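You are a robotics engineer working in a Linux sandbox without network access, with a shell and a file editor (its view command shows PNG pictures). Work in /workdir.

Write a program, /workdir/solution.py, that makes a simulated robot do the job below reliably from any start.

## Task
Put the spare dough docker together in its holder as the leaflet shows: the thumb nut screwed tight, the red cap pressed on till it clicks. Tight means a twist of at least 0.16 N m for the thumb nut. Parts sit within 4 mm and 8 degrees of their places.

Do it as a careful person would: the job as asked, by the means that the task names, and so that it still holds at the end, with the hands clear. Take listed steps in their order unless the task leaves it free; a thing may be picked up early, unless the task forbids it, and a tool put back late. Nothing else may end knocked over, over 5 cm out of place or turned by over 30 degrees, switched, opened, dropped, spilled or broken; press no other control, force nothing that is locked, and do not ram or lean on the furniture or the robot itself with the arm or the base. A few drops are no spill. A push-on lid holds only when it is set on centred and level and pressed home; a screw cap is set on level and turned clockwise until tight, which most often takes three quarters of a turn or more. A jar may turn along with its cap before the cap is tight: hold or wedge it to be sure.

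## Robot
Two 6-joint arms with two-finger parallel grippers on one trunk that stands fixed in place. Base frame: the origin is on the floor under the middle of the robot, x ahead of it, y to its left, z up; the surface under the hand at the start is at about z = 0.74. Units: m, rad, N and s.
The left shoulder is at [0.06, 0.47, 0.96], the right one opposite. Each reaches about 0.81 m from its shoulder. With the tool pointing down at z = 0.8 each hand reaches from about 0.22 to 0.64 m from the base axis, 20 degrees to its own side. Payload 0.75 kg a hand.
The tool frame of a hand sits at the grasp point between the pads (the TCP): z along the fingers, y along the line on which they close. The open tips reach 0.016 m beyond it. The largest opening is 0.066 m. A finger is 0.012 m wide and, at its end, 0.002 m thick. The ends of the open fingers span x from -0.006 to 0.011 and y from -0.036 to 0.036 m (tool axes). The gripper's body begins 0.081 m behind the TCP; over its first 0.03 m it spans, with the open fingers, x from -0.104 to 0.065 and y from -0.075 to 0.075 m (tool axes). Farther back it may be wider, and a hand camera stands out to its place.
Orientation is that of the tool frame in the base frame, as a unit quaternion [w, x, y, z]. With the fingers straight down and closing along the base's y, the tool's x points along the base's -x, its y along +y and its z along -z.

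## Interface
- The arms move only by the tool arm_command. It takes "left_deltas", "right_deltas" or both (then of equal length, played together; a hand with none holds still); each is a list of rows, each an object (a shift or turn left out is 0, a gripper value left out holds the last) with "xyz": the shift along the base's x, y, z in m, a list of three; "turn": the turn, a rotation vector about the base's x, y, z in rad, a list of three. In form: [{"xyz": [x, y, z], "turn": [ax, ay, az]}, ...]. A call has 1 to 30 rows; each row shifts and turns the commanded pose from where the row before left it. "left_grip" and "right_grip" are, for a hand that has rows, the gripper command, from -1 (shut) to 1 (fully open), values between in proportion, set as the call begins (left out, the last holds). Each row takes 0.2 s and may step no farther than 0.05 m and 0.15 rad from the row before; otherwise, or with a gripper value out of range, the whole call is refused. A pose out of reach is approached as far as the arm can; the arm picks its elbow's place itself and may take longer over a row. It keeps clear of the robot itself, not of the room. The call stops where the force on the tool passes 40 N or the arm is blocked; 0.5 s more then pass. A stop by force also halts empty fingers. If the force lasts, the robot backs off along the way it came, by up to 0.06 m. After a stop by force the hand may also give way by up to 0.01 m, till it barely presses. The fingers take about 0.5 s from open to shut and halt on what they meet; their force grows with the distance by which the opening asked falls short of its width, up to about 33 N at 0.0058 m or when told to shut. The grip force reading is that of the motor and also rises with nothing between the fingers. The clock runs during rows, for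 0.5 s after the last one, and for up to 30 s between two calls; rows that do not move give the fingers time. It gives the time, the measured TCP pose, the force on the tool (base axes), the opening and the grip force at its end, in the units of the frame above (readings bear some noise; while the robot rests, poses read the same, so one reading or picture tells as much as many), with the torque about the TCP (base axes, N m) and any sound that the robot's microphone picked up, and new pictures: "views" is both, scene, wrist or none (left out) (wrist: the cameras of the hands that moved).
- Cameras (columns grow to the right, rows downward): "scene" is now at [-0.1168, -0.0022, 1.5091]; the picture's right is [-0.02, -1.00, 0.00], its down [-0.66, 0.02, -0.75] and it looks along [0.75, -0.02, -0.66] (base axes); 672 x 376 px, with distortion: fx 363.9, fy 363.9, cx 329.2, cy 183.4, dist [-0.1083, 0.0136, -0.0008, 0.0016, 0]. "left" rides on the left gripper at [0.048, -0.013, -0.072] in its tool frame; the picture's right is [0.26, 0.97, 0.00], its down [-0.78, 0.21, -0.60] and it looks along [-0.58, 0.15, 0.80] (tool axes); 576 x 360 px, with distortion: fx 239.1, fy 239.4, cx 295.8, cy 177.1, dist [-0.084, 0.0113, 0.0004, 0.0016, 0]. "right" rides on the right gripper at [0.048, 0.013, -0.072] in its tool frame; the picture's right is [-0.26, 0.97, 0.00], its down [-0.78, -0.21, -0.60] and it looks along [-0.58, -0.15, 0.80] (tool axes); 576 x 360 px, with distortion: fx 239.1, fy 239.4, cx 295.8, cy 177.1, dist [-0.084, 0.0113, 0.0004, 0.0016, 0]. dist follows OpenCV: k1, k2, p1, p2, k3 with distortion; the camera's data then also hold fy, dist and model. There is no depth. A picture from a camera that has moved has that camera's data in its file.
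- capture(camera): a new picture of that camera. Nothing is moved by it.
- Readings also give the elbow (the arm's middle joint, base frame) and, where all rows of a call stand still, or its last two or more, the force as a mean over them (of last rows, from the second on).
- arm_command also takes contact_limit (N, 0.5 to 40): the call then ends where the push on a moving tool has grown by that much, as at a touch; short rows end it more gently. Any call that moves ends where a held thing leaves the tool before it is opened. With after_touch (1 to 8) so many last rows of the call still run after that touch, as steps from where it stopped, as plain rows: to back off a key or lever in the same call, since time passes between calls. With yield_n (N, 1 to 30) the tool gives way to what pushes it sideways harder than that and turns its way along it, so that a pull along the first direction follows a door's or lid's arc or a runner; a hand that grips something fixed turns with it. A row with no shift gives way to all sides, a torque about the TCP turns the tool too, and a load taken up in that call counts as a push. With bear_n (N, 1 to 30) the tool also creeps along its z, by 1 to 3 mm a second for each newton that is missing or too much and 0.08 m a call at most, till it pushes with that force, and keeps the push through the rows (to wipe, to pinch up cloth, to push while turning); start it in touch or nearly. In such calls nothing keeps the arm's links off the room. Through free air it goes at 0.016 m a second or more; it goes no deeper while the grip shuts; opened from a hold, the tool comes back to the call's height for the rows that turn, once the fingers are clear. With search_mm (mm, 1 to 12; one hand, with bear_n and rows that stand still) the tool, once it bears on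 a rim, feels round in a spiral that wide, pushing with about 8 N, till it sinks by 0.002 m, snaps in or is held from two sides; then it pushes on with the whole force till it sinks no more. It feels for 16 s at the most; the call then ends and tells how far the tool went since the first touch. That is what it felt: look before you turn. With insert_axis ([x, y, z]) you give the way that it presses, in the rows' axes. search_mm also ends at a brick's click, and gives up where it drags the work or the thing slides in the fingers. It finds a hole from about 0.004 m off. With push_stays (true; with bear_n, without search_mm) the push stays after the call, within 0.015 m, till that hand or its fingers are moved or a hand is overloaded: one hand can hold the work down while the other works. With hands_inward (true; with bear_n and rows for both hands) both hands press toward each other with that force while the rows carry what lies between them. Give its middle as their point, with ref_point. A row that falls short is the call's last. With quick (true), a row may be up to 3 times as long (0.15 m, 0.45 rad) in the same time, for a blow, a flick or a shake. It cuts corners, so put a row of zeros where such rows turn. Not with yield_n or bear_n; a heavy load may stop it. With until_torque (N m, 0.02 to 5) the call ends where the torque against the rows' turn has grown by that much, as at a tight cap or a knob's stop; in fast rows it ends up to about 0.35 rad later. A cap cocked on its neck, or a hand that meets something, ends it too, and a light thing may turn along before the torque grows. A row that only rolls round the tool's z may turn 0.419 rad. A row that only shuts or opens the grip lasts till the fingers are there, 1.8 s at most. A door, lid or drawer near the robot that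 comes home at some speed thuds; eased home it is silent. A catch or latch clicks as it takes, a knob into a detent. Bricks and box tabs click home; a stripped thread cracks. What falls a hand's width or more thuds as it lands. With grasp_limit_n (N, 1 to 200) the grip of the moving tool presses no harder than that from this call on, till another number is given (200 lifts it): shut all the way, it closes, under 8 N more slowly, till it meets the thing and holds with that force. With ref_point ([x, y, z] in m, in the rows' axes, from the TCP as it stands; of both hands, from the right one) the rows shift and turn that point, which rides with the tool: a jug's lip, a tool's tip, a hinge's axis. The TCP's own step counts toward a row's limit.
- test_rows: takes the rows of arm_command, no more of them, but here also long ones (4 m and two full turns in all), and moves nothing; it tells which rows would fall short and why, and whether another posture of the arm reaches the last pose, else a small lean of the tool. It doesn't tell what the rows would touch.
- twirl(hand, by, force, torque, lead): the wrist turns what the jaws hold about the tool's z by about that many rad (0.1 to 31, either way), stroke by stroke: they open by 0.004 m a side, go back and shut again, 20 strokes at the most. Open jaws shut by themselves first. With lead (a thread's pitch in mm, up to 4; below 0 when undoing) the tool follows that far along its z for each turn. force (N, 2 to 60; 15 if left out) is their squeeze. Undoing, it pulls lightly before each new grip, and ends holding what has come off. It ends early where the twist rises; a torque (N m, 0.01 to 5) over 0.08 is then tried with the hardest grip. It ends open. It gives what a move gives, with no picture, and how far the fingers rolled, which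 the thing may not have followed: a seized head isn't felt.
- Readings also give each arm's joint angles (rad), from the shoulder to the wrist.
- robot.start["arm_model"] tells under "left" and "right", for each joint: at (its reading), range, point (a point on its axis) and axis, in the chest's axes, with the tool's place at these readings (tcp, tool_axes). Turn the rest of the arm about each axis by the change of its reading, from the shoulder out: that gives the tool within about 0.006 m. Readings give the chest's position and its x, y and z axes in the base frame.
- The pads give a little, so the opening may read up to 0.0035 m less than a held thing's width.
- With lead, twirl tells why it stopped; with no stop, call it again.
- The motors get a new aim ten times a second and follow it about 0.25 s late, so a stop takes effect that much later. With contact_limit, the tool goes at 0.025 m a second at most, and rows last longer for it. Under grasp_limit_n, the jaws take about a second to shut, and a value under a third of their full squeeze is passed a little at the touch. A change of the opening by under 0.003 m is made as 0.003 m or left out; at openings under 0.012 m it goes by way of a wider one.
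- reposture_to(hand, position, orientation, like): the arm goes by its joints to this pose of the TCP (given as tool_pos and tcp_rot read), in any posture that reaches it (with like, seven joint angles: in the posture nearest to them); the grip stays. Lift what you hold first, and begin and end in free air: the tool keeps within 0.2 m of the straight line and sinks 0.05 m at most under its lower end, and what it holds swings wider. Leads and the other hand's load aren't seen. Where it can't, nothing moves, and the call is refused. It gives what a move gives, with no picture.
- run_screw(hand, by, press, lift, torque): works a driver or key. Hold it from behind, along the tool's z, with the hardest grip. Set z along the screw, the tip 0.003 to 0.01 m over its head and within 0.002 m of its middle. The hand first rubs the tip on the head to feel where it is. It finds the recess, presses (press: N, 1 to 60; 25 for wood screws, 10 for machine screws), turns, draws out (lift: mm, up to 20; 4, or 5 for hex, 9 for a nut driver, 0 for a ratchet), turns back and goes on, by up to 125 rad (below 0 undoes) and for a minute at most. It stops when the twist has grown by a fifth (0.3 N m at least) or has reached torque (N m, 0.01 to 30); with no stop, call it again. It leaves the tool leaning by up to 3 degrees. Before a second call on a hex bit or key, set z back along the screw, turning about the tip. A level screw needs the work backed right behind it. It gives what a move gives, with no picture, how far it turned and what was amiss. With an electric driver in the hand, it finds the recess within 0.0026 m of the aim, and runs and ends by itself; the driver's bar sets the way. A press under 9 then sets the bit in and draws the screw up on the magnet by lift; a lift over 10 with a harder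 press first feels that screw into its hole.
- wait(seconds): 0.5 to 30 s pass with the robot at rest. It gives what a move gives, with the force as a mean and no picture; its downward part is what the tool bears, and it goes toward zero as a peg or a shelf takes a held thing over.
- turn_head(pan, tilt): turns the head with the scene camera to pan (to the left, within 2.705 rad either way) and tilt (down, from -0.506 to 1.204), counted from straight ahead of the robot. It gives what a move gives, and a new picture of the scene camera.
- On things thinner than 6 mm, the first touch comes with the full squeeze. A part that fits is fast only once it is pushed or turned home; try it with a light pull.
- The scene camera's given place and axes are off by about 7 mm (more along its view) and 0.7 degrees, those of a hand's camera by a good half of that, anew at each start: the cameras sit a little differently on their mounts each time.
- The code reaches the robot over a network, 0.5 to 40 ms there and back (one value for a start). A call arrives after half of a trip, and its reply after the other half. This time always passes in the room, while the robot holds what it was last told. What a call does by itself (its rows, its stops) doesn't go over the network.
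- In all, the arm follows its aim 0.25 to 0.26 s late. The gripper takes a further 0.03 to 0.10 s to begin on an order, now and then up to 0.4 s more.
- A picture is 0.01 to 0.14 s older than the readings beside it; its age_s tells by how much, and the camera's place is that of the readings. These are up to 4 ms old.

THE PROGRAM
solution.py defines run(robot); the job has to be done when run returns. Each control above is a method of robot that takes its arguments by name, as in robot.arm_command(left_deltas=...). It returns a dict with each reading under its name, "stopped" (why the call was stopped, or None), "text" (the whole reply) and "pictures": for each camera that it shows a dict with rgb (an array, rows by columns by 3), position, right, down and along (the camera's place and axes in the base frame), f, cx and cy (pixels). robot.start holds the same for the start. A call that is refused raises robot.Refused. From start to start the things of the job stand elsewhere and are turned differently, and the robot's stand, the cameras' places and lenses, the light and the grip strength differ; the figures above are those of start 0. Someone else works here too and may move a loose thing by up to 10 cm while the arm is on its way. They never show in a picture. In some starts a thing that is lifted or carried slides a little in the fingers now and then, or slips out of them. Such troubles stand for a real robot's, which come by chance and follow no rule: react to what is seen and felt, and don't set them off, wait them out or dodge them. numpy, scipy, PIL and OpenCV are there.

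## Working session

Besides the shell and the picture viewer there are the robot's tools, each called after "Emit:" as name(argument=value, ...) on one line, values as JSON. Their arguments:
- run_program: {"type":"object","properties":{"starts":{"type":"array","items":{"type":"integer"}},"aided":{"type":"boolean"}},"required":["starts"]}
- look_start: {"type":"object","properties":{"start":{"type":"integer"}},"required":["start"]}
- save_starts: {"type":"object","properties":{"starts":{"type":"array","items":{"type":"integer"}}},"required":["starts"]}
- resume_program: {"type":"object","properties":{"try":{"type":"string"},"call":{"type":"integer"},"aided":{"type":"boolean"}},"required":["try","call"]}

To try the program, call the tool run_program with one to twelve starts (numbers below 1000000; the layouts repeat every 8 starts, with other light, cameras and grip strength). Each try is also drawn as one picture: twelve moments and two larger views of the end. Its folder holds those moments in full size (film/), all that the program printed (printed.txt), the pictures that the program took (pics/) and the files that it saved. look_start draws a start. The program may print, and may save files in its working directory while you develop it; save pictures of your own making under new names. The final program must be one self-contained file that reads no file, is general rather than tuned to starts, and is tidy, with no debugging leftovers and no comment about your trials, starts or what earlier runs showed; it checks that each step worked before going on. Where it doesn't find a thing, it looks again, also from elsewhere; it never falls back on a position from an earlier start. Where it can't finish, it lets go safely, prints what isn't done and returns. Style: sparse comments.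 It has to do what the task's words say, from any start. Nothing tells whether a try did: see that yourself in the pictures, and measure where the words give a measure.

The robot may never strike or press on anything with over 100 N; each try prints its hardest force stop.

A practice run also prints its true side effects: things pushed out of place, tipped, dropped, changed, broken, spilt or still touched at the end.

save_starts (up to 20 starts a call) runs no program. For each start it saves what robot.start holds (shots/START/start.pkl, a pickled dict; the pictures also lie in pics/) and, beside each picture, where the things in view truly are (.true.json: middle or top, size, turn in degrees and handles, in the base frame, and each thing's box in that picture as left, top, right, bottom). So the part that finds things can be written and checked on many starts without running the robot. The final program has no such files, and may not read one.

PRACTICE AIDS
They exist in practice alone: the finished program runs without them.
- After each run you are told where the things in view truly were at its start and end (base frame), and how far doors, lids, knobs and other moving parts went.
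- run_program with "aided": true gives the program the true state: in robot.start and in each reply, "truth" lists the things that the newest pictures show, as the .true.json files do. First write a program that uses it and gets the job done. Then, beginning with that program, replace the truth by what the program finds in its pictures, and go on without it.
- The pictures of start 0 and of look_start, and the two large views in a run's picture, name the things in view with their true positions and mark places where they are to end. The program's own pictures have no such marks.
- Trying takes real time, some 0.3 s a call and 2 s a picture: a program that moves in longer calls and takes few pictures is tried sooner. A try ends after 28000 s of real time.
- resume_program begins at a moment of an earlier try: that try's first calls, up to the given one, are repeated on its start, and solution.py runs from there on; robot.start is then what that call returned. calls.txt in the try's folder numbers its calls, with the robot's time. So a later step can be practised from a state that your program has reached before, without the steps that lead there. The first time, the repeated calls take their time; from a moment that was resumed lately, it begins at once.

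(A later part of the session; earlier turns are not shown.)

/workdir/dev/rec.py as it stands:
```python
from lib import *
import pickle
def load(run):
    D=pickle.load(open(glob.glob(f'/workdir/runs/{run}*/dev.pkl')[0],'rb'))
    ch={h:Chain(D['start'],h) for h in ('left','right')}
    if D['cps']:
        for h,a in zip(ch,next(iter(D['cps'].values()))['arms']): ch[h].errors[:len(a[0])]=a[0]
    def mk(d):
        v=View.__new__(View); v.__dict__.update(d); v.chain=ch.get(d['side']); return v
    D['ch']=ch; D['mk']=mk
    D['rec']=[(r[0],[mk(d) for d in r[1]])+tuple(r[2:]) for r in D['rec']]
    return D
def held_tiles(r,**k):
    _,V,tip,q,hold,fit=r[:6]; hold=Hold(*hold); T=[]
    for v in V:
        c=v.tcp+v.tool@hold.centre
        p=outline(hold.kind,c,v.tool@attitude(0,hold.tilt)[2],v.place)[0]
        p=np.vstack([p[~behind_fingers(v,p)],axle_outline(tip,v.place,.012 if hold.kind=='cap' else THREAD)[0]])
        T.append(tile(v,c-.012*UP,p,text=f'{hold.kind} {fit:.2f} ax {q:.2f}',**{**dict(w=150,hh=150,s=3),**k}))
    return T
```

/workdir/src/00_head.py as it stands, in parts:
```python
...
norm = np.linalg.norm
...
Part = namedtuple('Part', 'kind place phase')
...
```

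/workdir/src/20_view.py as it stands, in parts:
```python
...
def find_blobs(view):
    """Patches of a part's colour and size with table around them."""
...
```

View /tmp/m.png

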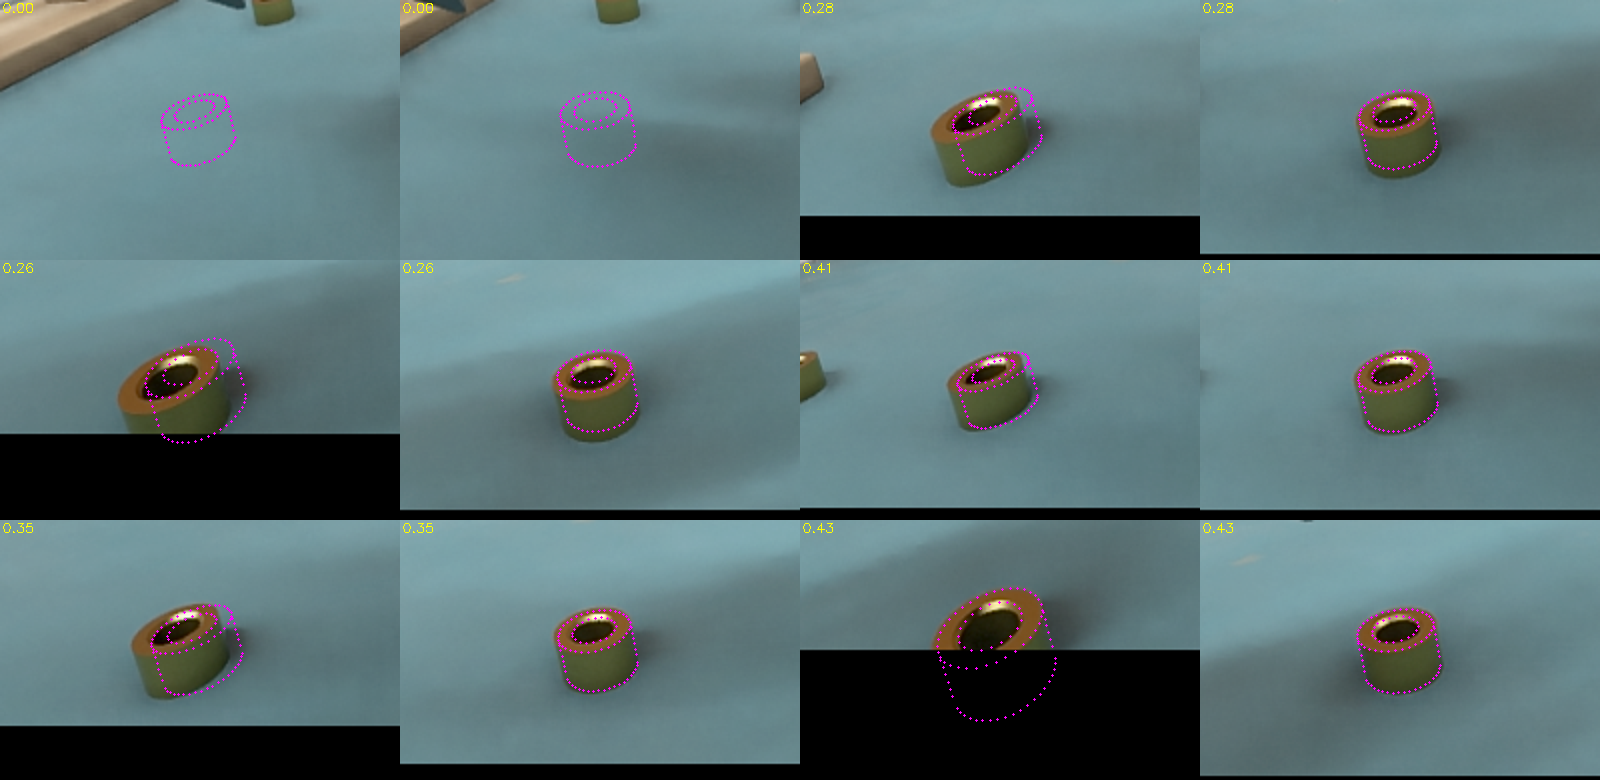

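```bash
cd /workdir; cat > /tmp/b.py <<'E'
import sys; sys.path.insert(0,'/workdir/dev')
from rec import *
for run in ('021_start37','020_start29','020_start27','020_start24','020_start26','020_start28','020_start31'):
    D=load(run)
    r=D['rec'][0]; scene=D['mk'](r[2]); parts=[Part(*p) for p in next(iter(D['cps'].values()))['room'][2]]
    print(run,scene.place,D['start']['pictures']['scene']['position'],[l[2].get('head pan, tilt') for l in D['log'][2:6]])
    X=[]
    for b in find_blobs(scene):
        p=min((p for p in parts if p.kind==b.kind),key=lambda p:norm(p.place-b.place))
        X.append(f'{b.kind[0]}{((b.place-p.place)*1e3)[:2].round().astype(int)}')
    print('  ',*X)
    for r in D['rec']:
        if r[0]=='chosen':
            X=[]
            for b in find_blobs(r[1][0]):
                p=min((p for p in parts if p.kind==b.kind),key=lambda p:norm(p.place-b.place))
                X.append(f'{b.kind[0]}{((b.place-p.place)*1e3)[:2].round().astype(int)}')
            print(' c',*X); break
E
python3 /tmp/b.py
```

```text
021_start37 [-0.19  0.06  1.39] [-0.13  0.02  1.49] [[0.0, 0.85], [0.0, 0.85], [0.0, 0.85], [0.0, 0.85]]
   b[19 -6] b[-98  75] b[-119 -125] b[-156   31] w[ 273 -323] w[ 248 -207] w[ 163 -167] w[ 3 -3] w[2 1] w[-1  7] w[ 107 -266] w[  71 -107] w[-6  5] w[-12  16] w[-7  1] s[10 -1] s[0 7] s[-2 10] s[-7 11] s[-8 14] n[ 3 -2] n[ -21 -222] c[11 -6]
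 c b[18 -6] b[-118 -125] b[-151   30] w[ 273 -323] w[ 248 -207] w[ 163 -167] w[ 3 -3] w[2 2] w[-2  7] w[ 107 -266] w[  70 -107] w[-5  5] w[-12  16] w[-7  1] s[10 -1] s[-1  7] s[-2 10] s[-7 10] s[-8 14] n[ -23 -221] c[11 -6]
020_start29 [-0.19  0.07  1.41] [-0.11 -0.    1.52] [[0.0, 0.85], [0.0, 0.85], [0.0, 0.85], [0.0, 0.85]]
   b[13 -6] b[-62  -4] b[5 3] b[-63 -27] b[-100   76] b[-116 -125] b[-156   35] w[ 271 -322] w[ 246 -206] w[ 163 -167] w[2 2] w[ 2 -4] w[-3  7] w[ 108 -265] w[  71 -105] w[-5  6] w[-4  2] w[-11  17] s[7 0] s[0 8] s[-4 11] s[-8 13] s[-7 15] n[ 3 -1] n[ -23 -208] c[ 6 -4]
020_start27 [-0.13  0.01  1.51] [-0.13 -0.01  1.49] [[-0.002, 0.85], [-0.002, 0.85], [-0.002, 0.85], [-0.002, 0.85]]
   b[0 0] b[0 2] b[-44 -89] w[0 2] w[1 2] w[  78 -335] w[  52 -286] w[0 2] w[  71 -181] w[  78 -244] w[0 3] w[0 3] w[ -15 -318] w[1 4] s[1 0] s[0 1] s[-1  2] s[0 3] s[-1  1] n[ 31 878] n[ 2 -2] c[-1  0]
020_start24 [-0.13  0.01  1.48] [-0.13 -0.01  1.49] [[-0.002, 0.85], [-0.002, 0.85], [-0.002, 0.85], [-0.002, 0.85]]
   b[6 3] b[ 4 -2] b[-24 -46] b[-64  92] b[-81  23] b[ -94 -130] b[-137  104] w[1 0] w[2 0] w[1 0] w[ 0 -1] w[-2 -1] w[-1  1] s[ 4 -2] s[3 0] s[3 0] s[ 2 -2] s[1 0] n[0 0] c[ 2 -1]
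020_start26 [-0.14  0.    1.49] [-0.12  0.03  1.5 ] [[0.002, 0.85], [0.002, 0.85], [0.002, 0.85], [0.002, 0.85]]
   b[3 1] b[-122 -102] b[-131 -197] b[ 39 -75] b[-1  2] w[337 350] w[1 2] w[ 207 -468] w[0 0] w[0 2] w[0 0] w[-2  1] w[-3  0] s[1 1] s[1 0] s[0 1] s[0 1] s[0 1] n[0 1] c[1 0]
020_start28 [-0.13  0.    1.49] [-0.12 -0.    1.5 ] [[-0.002, 0.852], [-0.002, 0.852], [-0.002, 0.852], [-0.002, 0.852]]
   b[2 2] b[2 0] b[-69  29] b[-149   65] b[-120  -45] w[1 1] w[  20 -333] w[  -4 -253] w[0 2] w[0 1] w[  88 -246] w[-1  1] w[-2  0] w[-1  0] s[3 1] s[1 0] s[1 1] s[ 1 -1] s[1 0] n[ 4 -1] n[  -6 -316] c[2 1]
020_start31 [-0.13  0.    1.48] [-0.13  0.01  1.49] [[0.0, 0.848], [0.0, 0.848], [0.0, 0.848], [0.0, 0.848]]
   b[3 1] b[3 0] b[-65 -35] b[-185  -19] b[-225   38] w[3 1] w[1 0] w[1 1] w[ 1 -1] w[0 0] w[-1  0] s[0 1] s[0 0] s[1 0] s[0 0] s[-1  0] n[ 4 -2] c[2 0]
```

```bash
cd /workdir; for s in 33 34 36 39 42; do grep -v "^ *$" runs/021_start$s/printed.txt | awk -v s=$s '/^==/{if(n>1)print s, buf; buf=$2" "$3"\n"; n=0} /above/{n++} /sight|above|enter/{l=$0; sub(/#[0-9]+ r[0-9]+/,"",l); sub(/e\[[^]]*\]/,"",l); sub(/Tz.*/,"",l); sub(/T\[.*/,"",l); gsub(/  +/," ",l); if(l~/sight/){sub(/tip \[[^]]*\]/,"",l); sub(/hold \[[^]]*\]/,"hold",l); buf=buf l "\n"} else if(l~/above/) {sub(/\) .*/,")",l); buf=buf "     " l} else buf=buf l (l~/-[4-9]\.[0-9]*\] F|-1[0-9]\.[0-9]*\] F/?"\n":"")}' ; done | cut -c1-260
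```

```text
33 3 wheel
 sight #204  d[ 1.8 -1.6 -1.1] q 0.92 hold 47.9 d[ 0.6 -0.1 0. ] 0.1 q 0.77 
      above (trim [0.4 0.1]) enter [ 1.3 -0.8 -1.3] F[-11.2 0.1 5.8]  enter [ 1.3 -0.8 -1.4] F[-11.6 -0.6 7.3]       above (trim [-0.2 0.3]) enter [-0.8 -0.6 -7.2] F[-2.5 -0.7 0. ] 

33 4 spacer
 sight #256  d[-1.9 -1.2 1.1] q 0.77 hold 46.6 d[ 0.7 -0.1 -0.1] -0.0 q 0.83 
      above (trim [-0.2 -0.2]) enter [-0.4 0.1 -1.2] F[1.1 0.1 3.8]  enter [-0.4 -0.1 -1.5] F[-1.5 0.7 3.8]       above (trim [0.4 0.4]) enter [ 0.1 -0.4 -7.6] F[-1.5 0.3 1.2] 

33 5 wheel
 sight #302  d[-0.6 1.1 -1. ] q 0.85 hold 46.5 d[ 0.2 -0. -0.1] -0.3 q 0.78 
      above (trim [0.1 0.2]) enter [ 0.8 -0.2 -0.8] F[-10.2 -0.5 6.9]  enter [ 1.1 -0.2 -0.7] F[-11. -0.1 7.9]       above (trim [0.4 0.1]) enter [-0.3 0.2 -7.3] F[ 0.3 -1.3 1.4] 

34 2 spacer
 sight #146  d[ 0.6 0.8 -0.2] q 0.82 hold 47.2 d[-1.1 -0. 0.4] -0.3 q 0.90 
      above (trim [-0.2 0.2]) enter [ 0.6 -0.3 -1.2] F[-5.2 -0. 5.8]  enter [ 0.9 -0.2 -1.3] F[-6.7 0.4 6.7]       above (trim [-0.1 -0. ]) enter [-0.8 0.1 -9.1] F[-4.7 -0.1 -0.6] 

36 7 wheel
 sight #344  d[-1.1 -0.8 0.1] q 0.83 hold 47.3 d[0.6 0. 0.2] 0.1 q 0.65 
      above (trim [-0.4 -0.3]) enter [ 0.7 0.4 -0.9] F[-10.4 -0.8 4.6]  enter [ 1.1 0.3 -1. ] F[-14.9 -0.4 6.5]       above (trim [ 0.5 -0.3]) enter [-1.6 0.3 -9.8] F[-5.5 0.1 0.6] 

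39 7 wheel
 sight #352  d[ 1.2 -1.1 -0.1] q 0.93 hold 47.2 d[1.3 0. 0.1] -0.4 q 0.69 
      above (trim [-0.4 -0.2]) enter [ 0.7 0.1 -0.8] F[-5.7 -1.5 7.8]  enter [ 0.7 0.1 -0.8] F[-10.8 -1.1 8. ]       above (trim [ 0.4 -0.2]) enter [-0.5 0.1 -5.7] F[0.2 0.3 1.2] 

42 5 wheel
 sight #262  d[ 2.8 -2.1 0.5] q 0.89 hold 47.2 d[1.9 0. 0.7] -0.5 q 0.72 
      above (trim [0.2 0.2]) enter [ 0.1 -0.1 -0.9] F[-7.4 1.5 7.9]  enter [ 0.1 0. -0.9] F[-8.7 0.3 6.8]       above (trim [-0.2 0.1]) enter [ 0.1 -0.3 -0.8] F[-7.3 -0.2 4.9]  enter [-0. -0.3 -0.9] F[-4.1 0. 7.7]  sight #283  d[-1.7 -0.1 0.8] q 0.83 hold 47.5
      above (trim [ 0.3 -0.2]) enter [-0.5 0.4 -5.5] F[0.9 0.2 1.8] 

42 10 spacer
 sight #470  d[ 0.8 0.2 -0.2] q 0.88 hold 47.6 d[-0.2 0.1 0.3] -0.4 q 0.82 
      above (trim [0.1 0.2]) enter [ 1.1 -0.1 0.5] F[-4.8 0.2 5.6]  enter [ 1.4 -0. 0.2] F[-5.7 0.1 7.2]       above (trim [-0. 0.1]) enter [ 0.3 0.2 -1.8] F[-8.5 0.1 6.1]  enter [ 0.4 -0.2 -2.5] F[-8.3 0.3 7.3]  sight #490  d[-0.5 -0. 0.2] q 0.93 hold 60.0 d[
      above (trim [-0.1 -0.1]) enter [-0.2 0.4 -5.7] F[-4.8 -0.2 3.4] 
```

View /workdir/runs/021_start38/film.png

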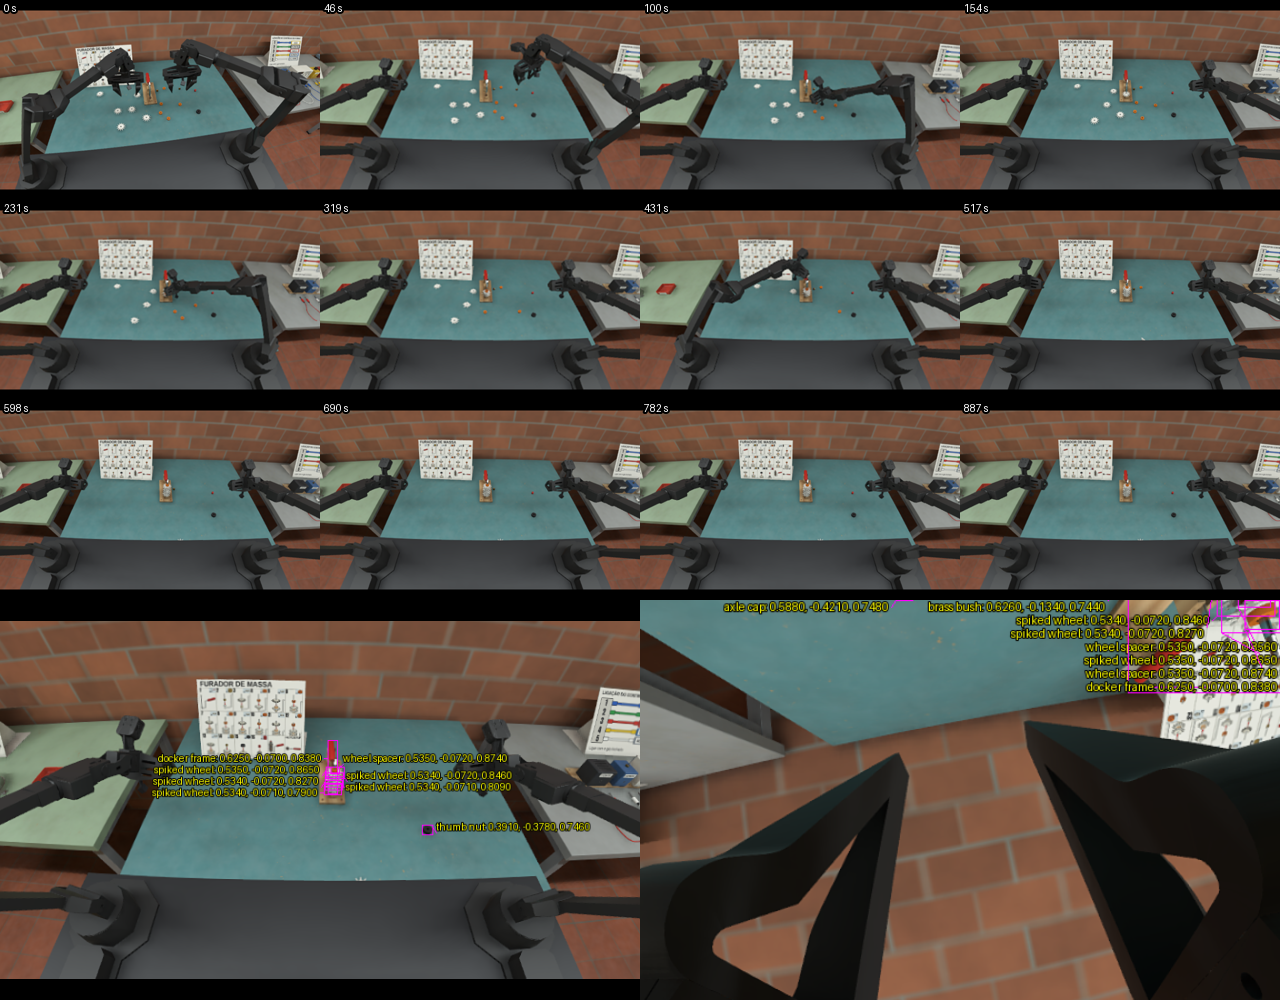

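```bash
cd /workdir; ls; wc -l src/*.py
```

```text
bak
build.py
dev
pics
runs
shots
solution.py
src
start0
   77 src/00_head.py
   64 src/10_chain.py
  215 src/20_view.py
  207 src/30_survey.py
  169 src/40_arm.py
  100 src/50_plan.py
  357 src/60_job.py
 1189 total
```

```bash
cd /workdir; cat src/00_head.py src/10_chain.py src/20_view.py
```

```text
"""Assembles the dough docker: bush, wheels and spacers, bush, thumb nut, cap."""
from collections import namedtuple
from contextlib import suppress

import cv2
import numpy as np
from scipy.ndimage import map_coordinates
from scipy.optimize import least_squares
from scipy.spatial.transform import Rotation

deg = np.radians
norm = np.linalg.norm
UP = np.array([0., 0., 1.])
TABLE = 0.74
AXLE_RADIUS, AXLE_TOP, THREAD = .004, TABLE + .184, .024
TIGHT = .16
TILT = deg(49)
HIGH = AXLE_TOP + .065
PLATE_TOP, COLLAR, HANDLE_LEVEL = TABLE + .01, TABLE + .0355, TABLE + .098
PITCH, NUT_RESTS, NUT_SEAT, CAP_SEAT = .00125, AXLE_TOP - .0105, AXLE_TOP - .018, AXLE_TOP - .0005
CORNER = np.array([.0086, 0, .016])  # the fingertips' lower corner, in tool axes

Shape = namedtuple('Shape', 'radius height wall bore extent')
SHAPES = {
    'bush': Shape(.0079, .009, .009, .0048, .008),
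    'wheel': Shape(.0176, .010, .010, .0048, .028),
    'spacer': Shape(.0109, .009, .009, .0048, .011),
    'nut': Shape(.015, .012, .012, .0043, .015),
    'cap': Shape(.0076, .016, .013, 0., .008),
}
Blob = namedtuple('Blob', 'kind pixel place')
Part = namedtuple('Part', 'kind place phase')
Hold = namedtuple('Hold', 'kind centre tilt')  # centre in tool axes; the tool's tilt that holds it level
ORDER = ['bush'] + ['wheel', 'spacer'] * 5 + ['wheel', 'bush', 'nut', 'cap']


class Trouble(Exception):
    """The job cannot go on."""


class Setback(Exception):
    """A step failed and may be tried again."""


def unit(v):
    return np.asarray(v, float) / max(norm(v), 1e-12)


def turn(v):
    return cv2.Rodrigues(np.asarray(v, float))[0]


def rotvec(R):
    return Rotation.from_matrix(R).as_rotvec()


def heading(angle):
    return np.array([np.cos(angle), np.sin(angle), 0.])


def bearing(v):
    return np.arctan2(v[1], v[0])


def wrap(angle, period=2 * np.pi):
    return (angle + period / 2) % period - period / 2


def grid(*axes):
    return np.stack(np.meshgrid(*axes, indexing='ij'), -1).reshape(-1, len(axes))


def attitude(azimuth, tilt):
    """Tool axes with the fingers leaning by tilt from straight down toward azimuth."""
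    return turn(azimuth * UP) @ turn([0, -tilt, 0]) @ np.diag([-1., 1., -1.])


def camera_pose(picture):
    axes = Rotation.from_matrix([picture['right'], picture['down'], picture['along']]).as_matrix().T
    return np.array(picture['position'], float), axes


class Chain:
    """Kinematics of one arm, with the calibration of its joints and its camera."""
    JOINTS = [0, 1, 3, 4, 5, 6]

    def __init__(self, start, side):
        model = {k: np.array(v) for k, v in start['arm_model'][side].items()
                 if k in ('at', 'range', 'point', 'axis', 'tcp', 'tool_axes')}
        chest = np.array(start['chest position'])
        self.side = side
        self.at, self.limits = model['at'][self.JOINTS], model['range'][self.JOINTS]
        self.points = model['point'][self.JOINTS] + chest
        self.axes = np.array([unit(a) for a in model['axis'][self.JOINTS]])
        self.tcp = model['tcp'] + chest
        self.tool = Rotation.from_matrix(model['tool_axes'].T).as_matrix()
        self.shoulder = np.r_[self.points[0, :2], self.points[1, 2]]
        (p, R), (place, axes) = self.read_pose(start), camera_pose(start['pictures'][side])
        self.mount = R.T @ (place - p), R.T @ axes
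        self.errors = np.zeros(14)  # joint zeros, camera turn, camera shift, lean of the arm's foot

    def forward(self, q):
        """Tool place, tool axes and Jacobian."""
        R, t, axes, points = np.eye(3), np.zeros(3), [], []
        for axis, point, angle in zip(self.axes, self.points, q - self.at):
            axes.append(R @ axis)
            points.append(R @ point + t)
            R = R @ turn(axis * angle)
            t = points[-1] - R @ point
        p, axes = R @ self.tcp + t, np.array(axes)
        return p, R @ self.tool, np.vstack([np.cross(axes, p - np.array(points)).T, axes.T])

    def true(self, q):
        (p, R, J), lean = self.forward(q + self.errors[:6]), turn([*self.errors[12:], 0])
        return self.shoulder + lean @ (p - self.shoulder), lean @ R, np.vstack([lean @ J[:3], lean @ J[3:]])

    def inverse(self, p, R, q):
        """Joint readings that truly put the tool at this pose, or None."""
        scale = np.array([1, 1, 1, .2, .2, .2])
        for _ in range(60):
            place, axes, J = self.true(q)
            miss, J = np.r_[p - place, rotvec(R @ axes.T)] * scale, J * scale[:, None]
            if norm(miss) < 3e-5:
                break
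            step = J.T @ np.linalg.solve(J @ J.T + 1e-5 * np.eye(6), miss)
            q = np.clip(q + step / max(1, abs(step).max() / .3), *self.limits.T)
        return q if norm(miss) < 1e-3 else None

    def read_pose(self, reply):
        w, x, y, z = reply[self.side + '_tcp_rot']
        return np.array(reply[self.side + '_tool_pos']), Rotation.from_quat([x, y, z, w]).as_matrix()

    def read_joints(self, reply):
        """The joint readings, refined by the finer pose reading."""
        q = np.array(reply[self.side + '_joint angles'])[self.JOINTS]
        (p, R), (place, axes, J) = self.read_pose(reply), self.forward(q)
        weight = np.repeat([3, .4], 3)
        miss = np.r_[p - place, rotvec(R @ axes.T)] * weight
        return q + np.linalg.lstsq(np.vstack([J * weight[:, None], np.eye(6)]), np.r_[miss, np.zeros(6)], rcond=None)[0]


class View:
    """A picture and where its camera stood."""

    def __init__(self, picture, chain=None, reply=None):
        self.rgb = picture['rgb']
        self.focal = np.array([picture['f'], picture.get('fy', picture['f'])])
        self.centre = np.array([picture['cx'], picture['cy']])
        self.dist = np.array(picture.get('dist', np.zeros(5)), float)
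        self.place, self.axes = camera_pose(picture)
        self.chain = chain
        if chain:
            self.q, self.opening = chain.read_joints(reply), reply[chain.side + '_grip_width']
            self.relocate()

    def relocate(self):
        errors, (shift, axes) = self.chain.errors, self.chain.mount
        self.tcp, self.tool, _ = self.chain.true(self.q)
        self.place = self.tcp + self.tool @ (shift + errors[9:12])
        self.axes = self.tool @ turn(errors[6:9]) @ axes

    def project(self, points):
        local = (np.asarray(points) - self.place) @ self.axes
        x, y = np.moveaxis(np.clip(local[..., :2] / np.maximum(local[..., 2:], 1e-3), -1.7, 1.7), -1, 0)
        k1, k2, p1, p2, k3 = self.dist
        r = x * x + y * y
        gain = 1 + r * (k1 + r * (k2 + r * k3))
        return self.centre + self.focal * np.stack([x * gain + 2 * p1 * x * y + p2 * (r + 2 * x * x),
                                                    y * gain + 2 * p2 * x * y + p1 * (r + 2 * y * y)], -1)

    def rays(self, pixels):
        flat = (np.reshape(pixels, (-1, 1, 2)) - self.centre) / self.focal
        flat = cv2.undistortPointsIter(flat, np.eye(3), self.dist, None, None, (3, 30, 1e-8))[:, 0]
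        rays = np.c_[flat, np.ones(len(flat))] @ self.axes.T
        return rays / norm(rays, axis=1, keepdims=True)

    def on_level(self, pixels, z):
        rays = self.rays(pixels)
        return self.place + rays * (z - self.place[2]) / np.minimum(rays[:, 2:], -1e-3)

    def shows(self, pixels, margin=2):
        return ((pixels >= margin) & (pixels < np.array(self.rgb.shape[1::-1]) - margin)).all(-1)

    def sample(self, image, pixels):
        where = [pixels[..., 1], pixels[..., 0]]
        planes = np.moveaxis(np.atleast_3d(image), 2, 0)
        return np.stack([map_coordinates(p, where, np.float32, order=1, mode='nearest') for p in planes], -1)

    def colours(self):
        """Redness, blueness and lightness of each pixel, as logarithms relative to the table's."""
        image = np.log(cv2.GaussianBlur(self.rgb.astype(np.float32), (0, 0), .7) + 6)
        tones = np.dstack([image[..., 0] - image[..., 1], image[..., 2] - image[..., 1], image[..., 1]])
        some, table = tones[::3, ::3].reshape(-1, 3), np.array([-.34, .03, 4.95])
        for reach in (.2, .12):
            near = (norm(some[:, :2] - table[:2], axis=1) < reach) & (some[:, 2] > 4.1)
            if near.sum() > 100:
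                table = np.median(some[near], 0)
        return np.moveaxis(tones - table.astype(np.float32), 2, 0)

    def masks(self):
        red, blue, light = self.colours()
        grey = (red > .18) & (red < .5) & (abs(blue + .03) < .15)
        return {
            'wheel': grey & (light > -.35),
            'nut': grey & (light < -.5),
            'spacer': (red - blue > 1.12) & (blue < -.3),
            'cap': (red > .66) & (blue > -.2),
            'bush': (blue < -.15) & (light < -.3) & (red > .1) & (red < .7 - .2 * blue),
            'wood': (red > .35) & (red < .75) & (blue < -.2) & (red - blue < 1.2) & (light > -.45),
            'table': np.hypot(red, blue) < .17,
        }


def outline(kind, centre, axis, eye):
    """Points and tangents along the edges of a part that can be seen from eye."""
    shape = SHAPES[kind]
    sight = eye - centre
    axis = axis if kind == 'cap' or sight @ axis > -.002 else -axis
    front = unit(sight - axis * (sight @ axis))
    side = np.cross(axis, front)
    limb = np.arccos(min(shape.radius / max(sight @ front, 1e-6), .9))
    foot, top = -shape.height / 2, shape.wall - shape.height / 2
    arcs = [(shape.radius, foot, np.linspace(-limb, limb, 22)[1:-1])]
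    if shape.bore:
        arcs += [(shape.radius, top, deg(np.arange(5, 360, 10))), (shape.bore, top, deg(np.arange(9, 360, 18)))]
    else:
        arcs += [(shape.radius, top, np.linspace(-limb, limb, 14)[1:-1])]
    points, tangents = [], []
    for radius, level, angles in arcs:
        cos, sin = np.cos(angles)[:, None], np.sin(angles)[:, None]
        points.append(centre + axis * level + radius * (cos * front + sin * side))
        tangents.append(cos * side - sin * front)
    if kind != 'wheel':
        levels = np.linspace(foot, top, 8 if shape.bore else 14)[1:-1, None]
        for angle in (limb, -limb):
            points.append(centre + axis * levels + shape.radius * (np.cos(angle) * front + np.sin(angle) * side))
            tangents.append(np.tile(axis, (len(levels), 1)))
    return np.vstack(points), np.vstack(tangents)


def axle_outline(tip, eye, length):
    """Points and tangents along the edges of the axle's threaded end."""
    front = unit((eye - tip) * [1, 1, 0])
    side = np.cross(UP, front)
    levels = np.linspace(.002, length - .002, 16)[:, None]
    angles = deg(np.linspace(-50, 50, 6))[:, None]
    arc, along = np.cos(angles) * front + np.sin(angles) * side, np.cos(angles) * side - np.sin(angles) * front
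    points = [side * AXLE_RADIUS - UP * levels, -side * AXLE_RADIUS - UP * levels, -.003 * arc, AXLE_RADIUS * arc - length * UP]
    return tip + np.vstack(points), np.vstack([np.tile(UP, (32, 1)), along, along])


def plate_outline(middle, azimuth):
    corners = np.array([[1, 1, 0], [-1, 1, 0], [-1, -1, 0], [1, -1, 0]]) * [.1105, .045, 0] @ turn(-azimuth * UP)
    runs = np.roll(corners, 1, 0) - corners
    points = middle + corners[:, None] + np.linspace(.05, .95, 10)[:, None] * runs[:, None]
    return points.reshape(-1, 3), np.repeat([unit(run) for run in runs], 10, 0)


def behind_fingers(view, points):
    sights = points + np.linspace(.01, .5, 40)[:, None, None] * (view.place - points)
    x, y, z = np.moveaxis((sights - view.tcp) @ view.tool - CORNER, -1, 0)
    inside = (z < .0005) & (x < .0005 - .2 * z) & (x > .35 * z - .0105) & (abs(y) > view.opening / 2 - .0004)
    return (inside & (abs(y) < view.opening / 2 + .002 - .445 * z)).any(0)


def fingertip(side, opening):
    """Points and tangents along the outline of a fingertip, in tool axes."""
    origins = CORNER + [[0, opening / 2, 0], [-.01, opening / 2, 0], [0, opening / 2 + .0015, 0]]
    runs = np.array([[-.01, 0, 0], [-.007, .0019, -.02], [.004, .0089, -.02]])
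    points = origins[:, None] + np.linspace(.15, .85, 8)[:, None] * runs[:, None]
    return points.reshape(-1, 3) * [1, side, 1], np.repeat([unit(run) for run in runs], 8, 0) * [1, side, 1]


def edge_normals(view, points, tangents):
    pixels = view.project(points)
    along = view.project(points + 1e-4 * tangents) - pixels
    return pixels, along[..., ::-1] * [1, -1] / np.maximum(norm(along, axis=-1, keepdims=True), 1e-9)


def edge_votes(view, points, tangents, shifts, span=1.):
    """How well the outline lies on edges, from 0 to 1, for each of its shifts."""
    pixels, normals = edge_normals(view, points + shifts[:, None], tangents)
    one, other = (view.sample(view.rgb, pixels + k * span * normals) for k in (-1, 1))
    contrast = norm(one - other, axis=-1) / ((one + other).mean(-1) / 2 + 25)
    return (np.tanh(contrast / .25) * view.shows(pixels)).mean(1)


def edge_profiles(view, points, tangents, reach):
    """Edge strength across each model point, for offsets of up to reach pixels."""
    pixels, normals = edge_normals(view, points, tangents)
    offsets = np.arange(-reach - .75, reach + .76, .25)
    spots = pixels[:, None] + offsets[:, None] * normals[:, None]
    tones = sum(view.sample(view.rgb, spots + k * normals[:, None, ::-1] * [1, -1]) for k in (-.6, .6)) / 2
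    strength = norm(tones[:, 6:] - tones[:, :-6], axis=2) * view.shows(pixels)[:, None]
    return pixels, normals, offsets[3:-3], strength, tones.mean((1, 2))


def fit_edges(views, model, start, spread, reaches=(3, 2, 1.2, .8, .8)):
    """Pulls model(x, view) onto the pictures' edges. Gives x and the share of its points that lie on one."""
    start, spread = np.array(start, float), np.array(spread, float)
    x = start.copy()
    for reach in reaches:
        rows, misses, hits = [np.eye(len(x))], [(start - x) / spread], []
        for view in views:
            pixels, normals, offsets, strength, level = edge_profiles(view, *model(x, view), 2 * reach)
            left, mid, right = strength[:, :-2], strength[:, 1:-1], strength[:, 2:]
            merit = mid * (mid >= left) * (mid > right) * np.exp(-.5 * (offsets[1:-1] / reach) ** 2)
            best = np.arange(len(merit)), merit.argmax(1)
            bend = np.maximum(2 * mid[best] - left[best] - right[best], 1e-6)
            miss = offsets[1:-1][best[1]] + np.clip((right[best] - left[best]) / bend, -1, 1) / 8
            contrast = mid[best] * (merit[best] > 0) / (level + 25)
            weight = np.clip(contrast / .25, 0, 1) / (1 + (miss / (.6 * reach)) ** 2) ** .5 / .8
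            slopes = [((view.project(model(x + d, view)[0]) - pixels) * normals).sum(1) * 100
                      for d in np.diag(spread) / 100]
            rows.append(np.array(slopes).T * weight[:, None])
            misses.append(miss * weight)
            hits.append((contrast > .1) & (abs(miss) < .8))
        x = x + spread * np.linalg.lstsq(np.vstack(rows), np.concatenate(misses), rcond=None)[0]
    return x, np.concatenate(hits).mean()


def fit_lying(views, kind, guess, level=TABLE, slack=(.01, .01, 1e-5)):
    """Centre of a part that lies flat near guess, and how well it fits."""
    start = np.r_[guess[:2], level + SHAPES[kind].height / 2]
    return fit_edges(views, lambda x, view: outline(kind, x, UP, view.place), start, slack)


def find_blobs(view):
    """Patches of a part's colour and size with table around them."""
    masks, found = view.masks(), []
    for kind, shape in SHAPES.items():
        mask = cv2.morphologyEx(masks[kind].astype(np.uint8), cv2.MORPH_CLOSE, np.ones((3, 3), np.uint8))
        _, labels, stats, _ = cv2.connectedComponentsWithStats(mask)
        for label, (x, y, w, h, area) in enumerate(stats):
            if label == 0 or not 8 <= area < 20000 or not view.shows(np.array([[x, y], [x + w, y + h]]), 3).all():
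                continue
            hull = cv2.convexHull(cv2.findNonZero((labels[y:y + h, x:x + w] == label).astype(np.uint8)) + [x, y])
            moments = cv2.moments(hull)
            if moments['m00'] < 3:
                continue
            pixel = np.array([moments['m10'], moments['m01']]) / moments['m00']
            place = view.on_level(pixel, TABLE + shape.height / 2)[0]
            if not (.15 < place[0] < 1 and abs(place[1]) < .75 and unit(view.place - place)[2] > .25):
                continue
            ring = np.array([heading(a) for a in deg(np.arange(0, 360, 15))])
            body = np.vstack([ring * shape.radius + UP * z * shape.height for z in (-.5, .4)] + [ring * shape.extent * .9])
            model = cv2.convexHull(view.project(place + body).astype(np.float32))
            size = (moments['m00'] + cv2.arcLength(hull, True) / 2) / cv2.contourArea(model)
            length = cv2.minEnclosingCircle(hull)[1] / cv2.minEnclosingCircle(model)[1]
            around = pixel + (model[:, 0] - pixel) * (1.3 + 3 / cv2.minEnclosingCircle(model)[1])
            solid = area > .4 * moments['m00']
            if solid and .4 < size < 1.7 and length < 1.4 and view.sample(masks['table'], around).mean() > .45:
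                found.append(Blob(kind, pixel, place))
    return found
```

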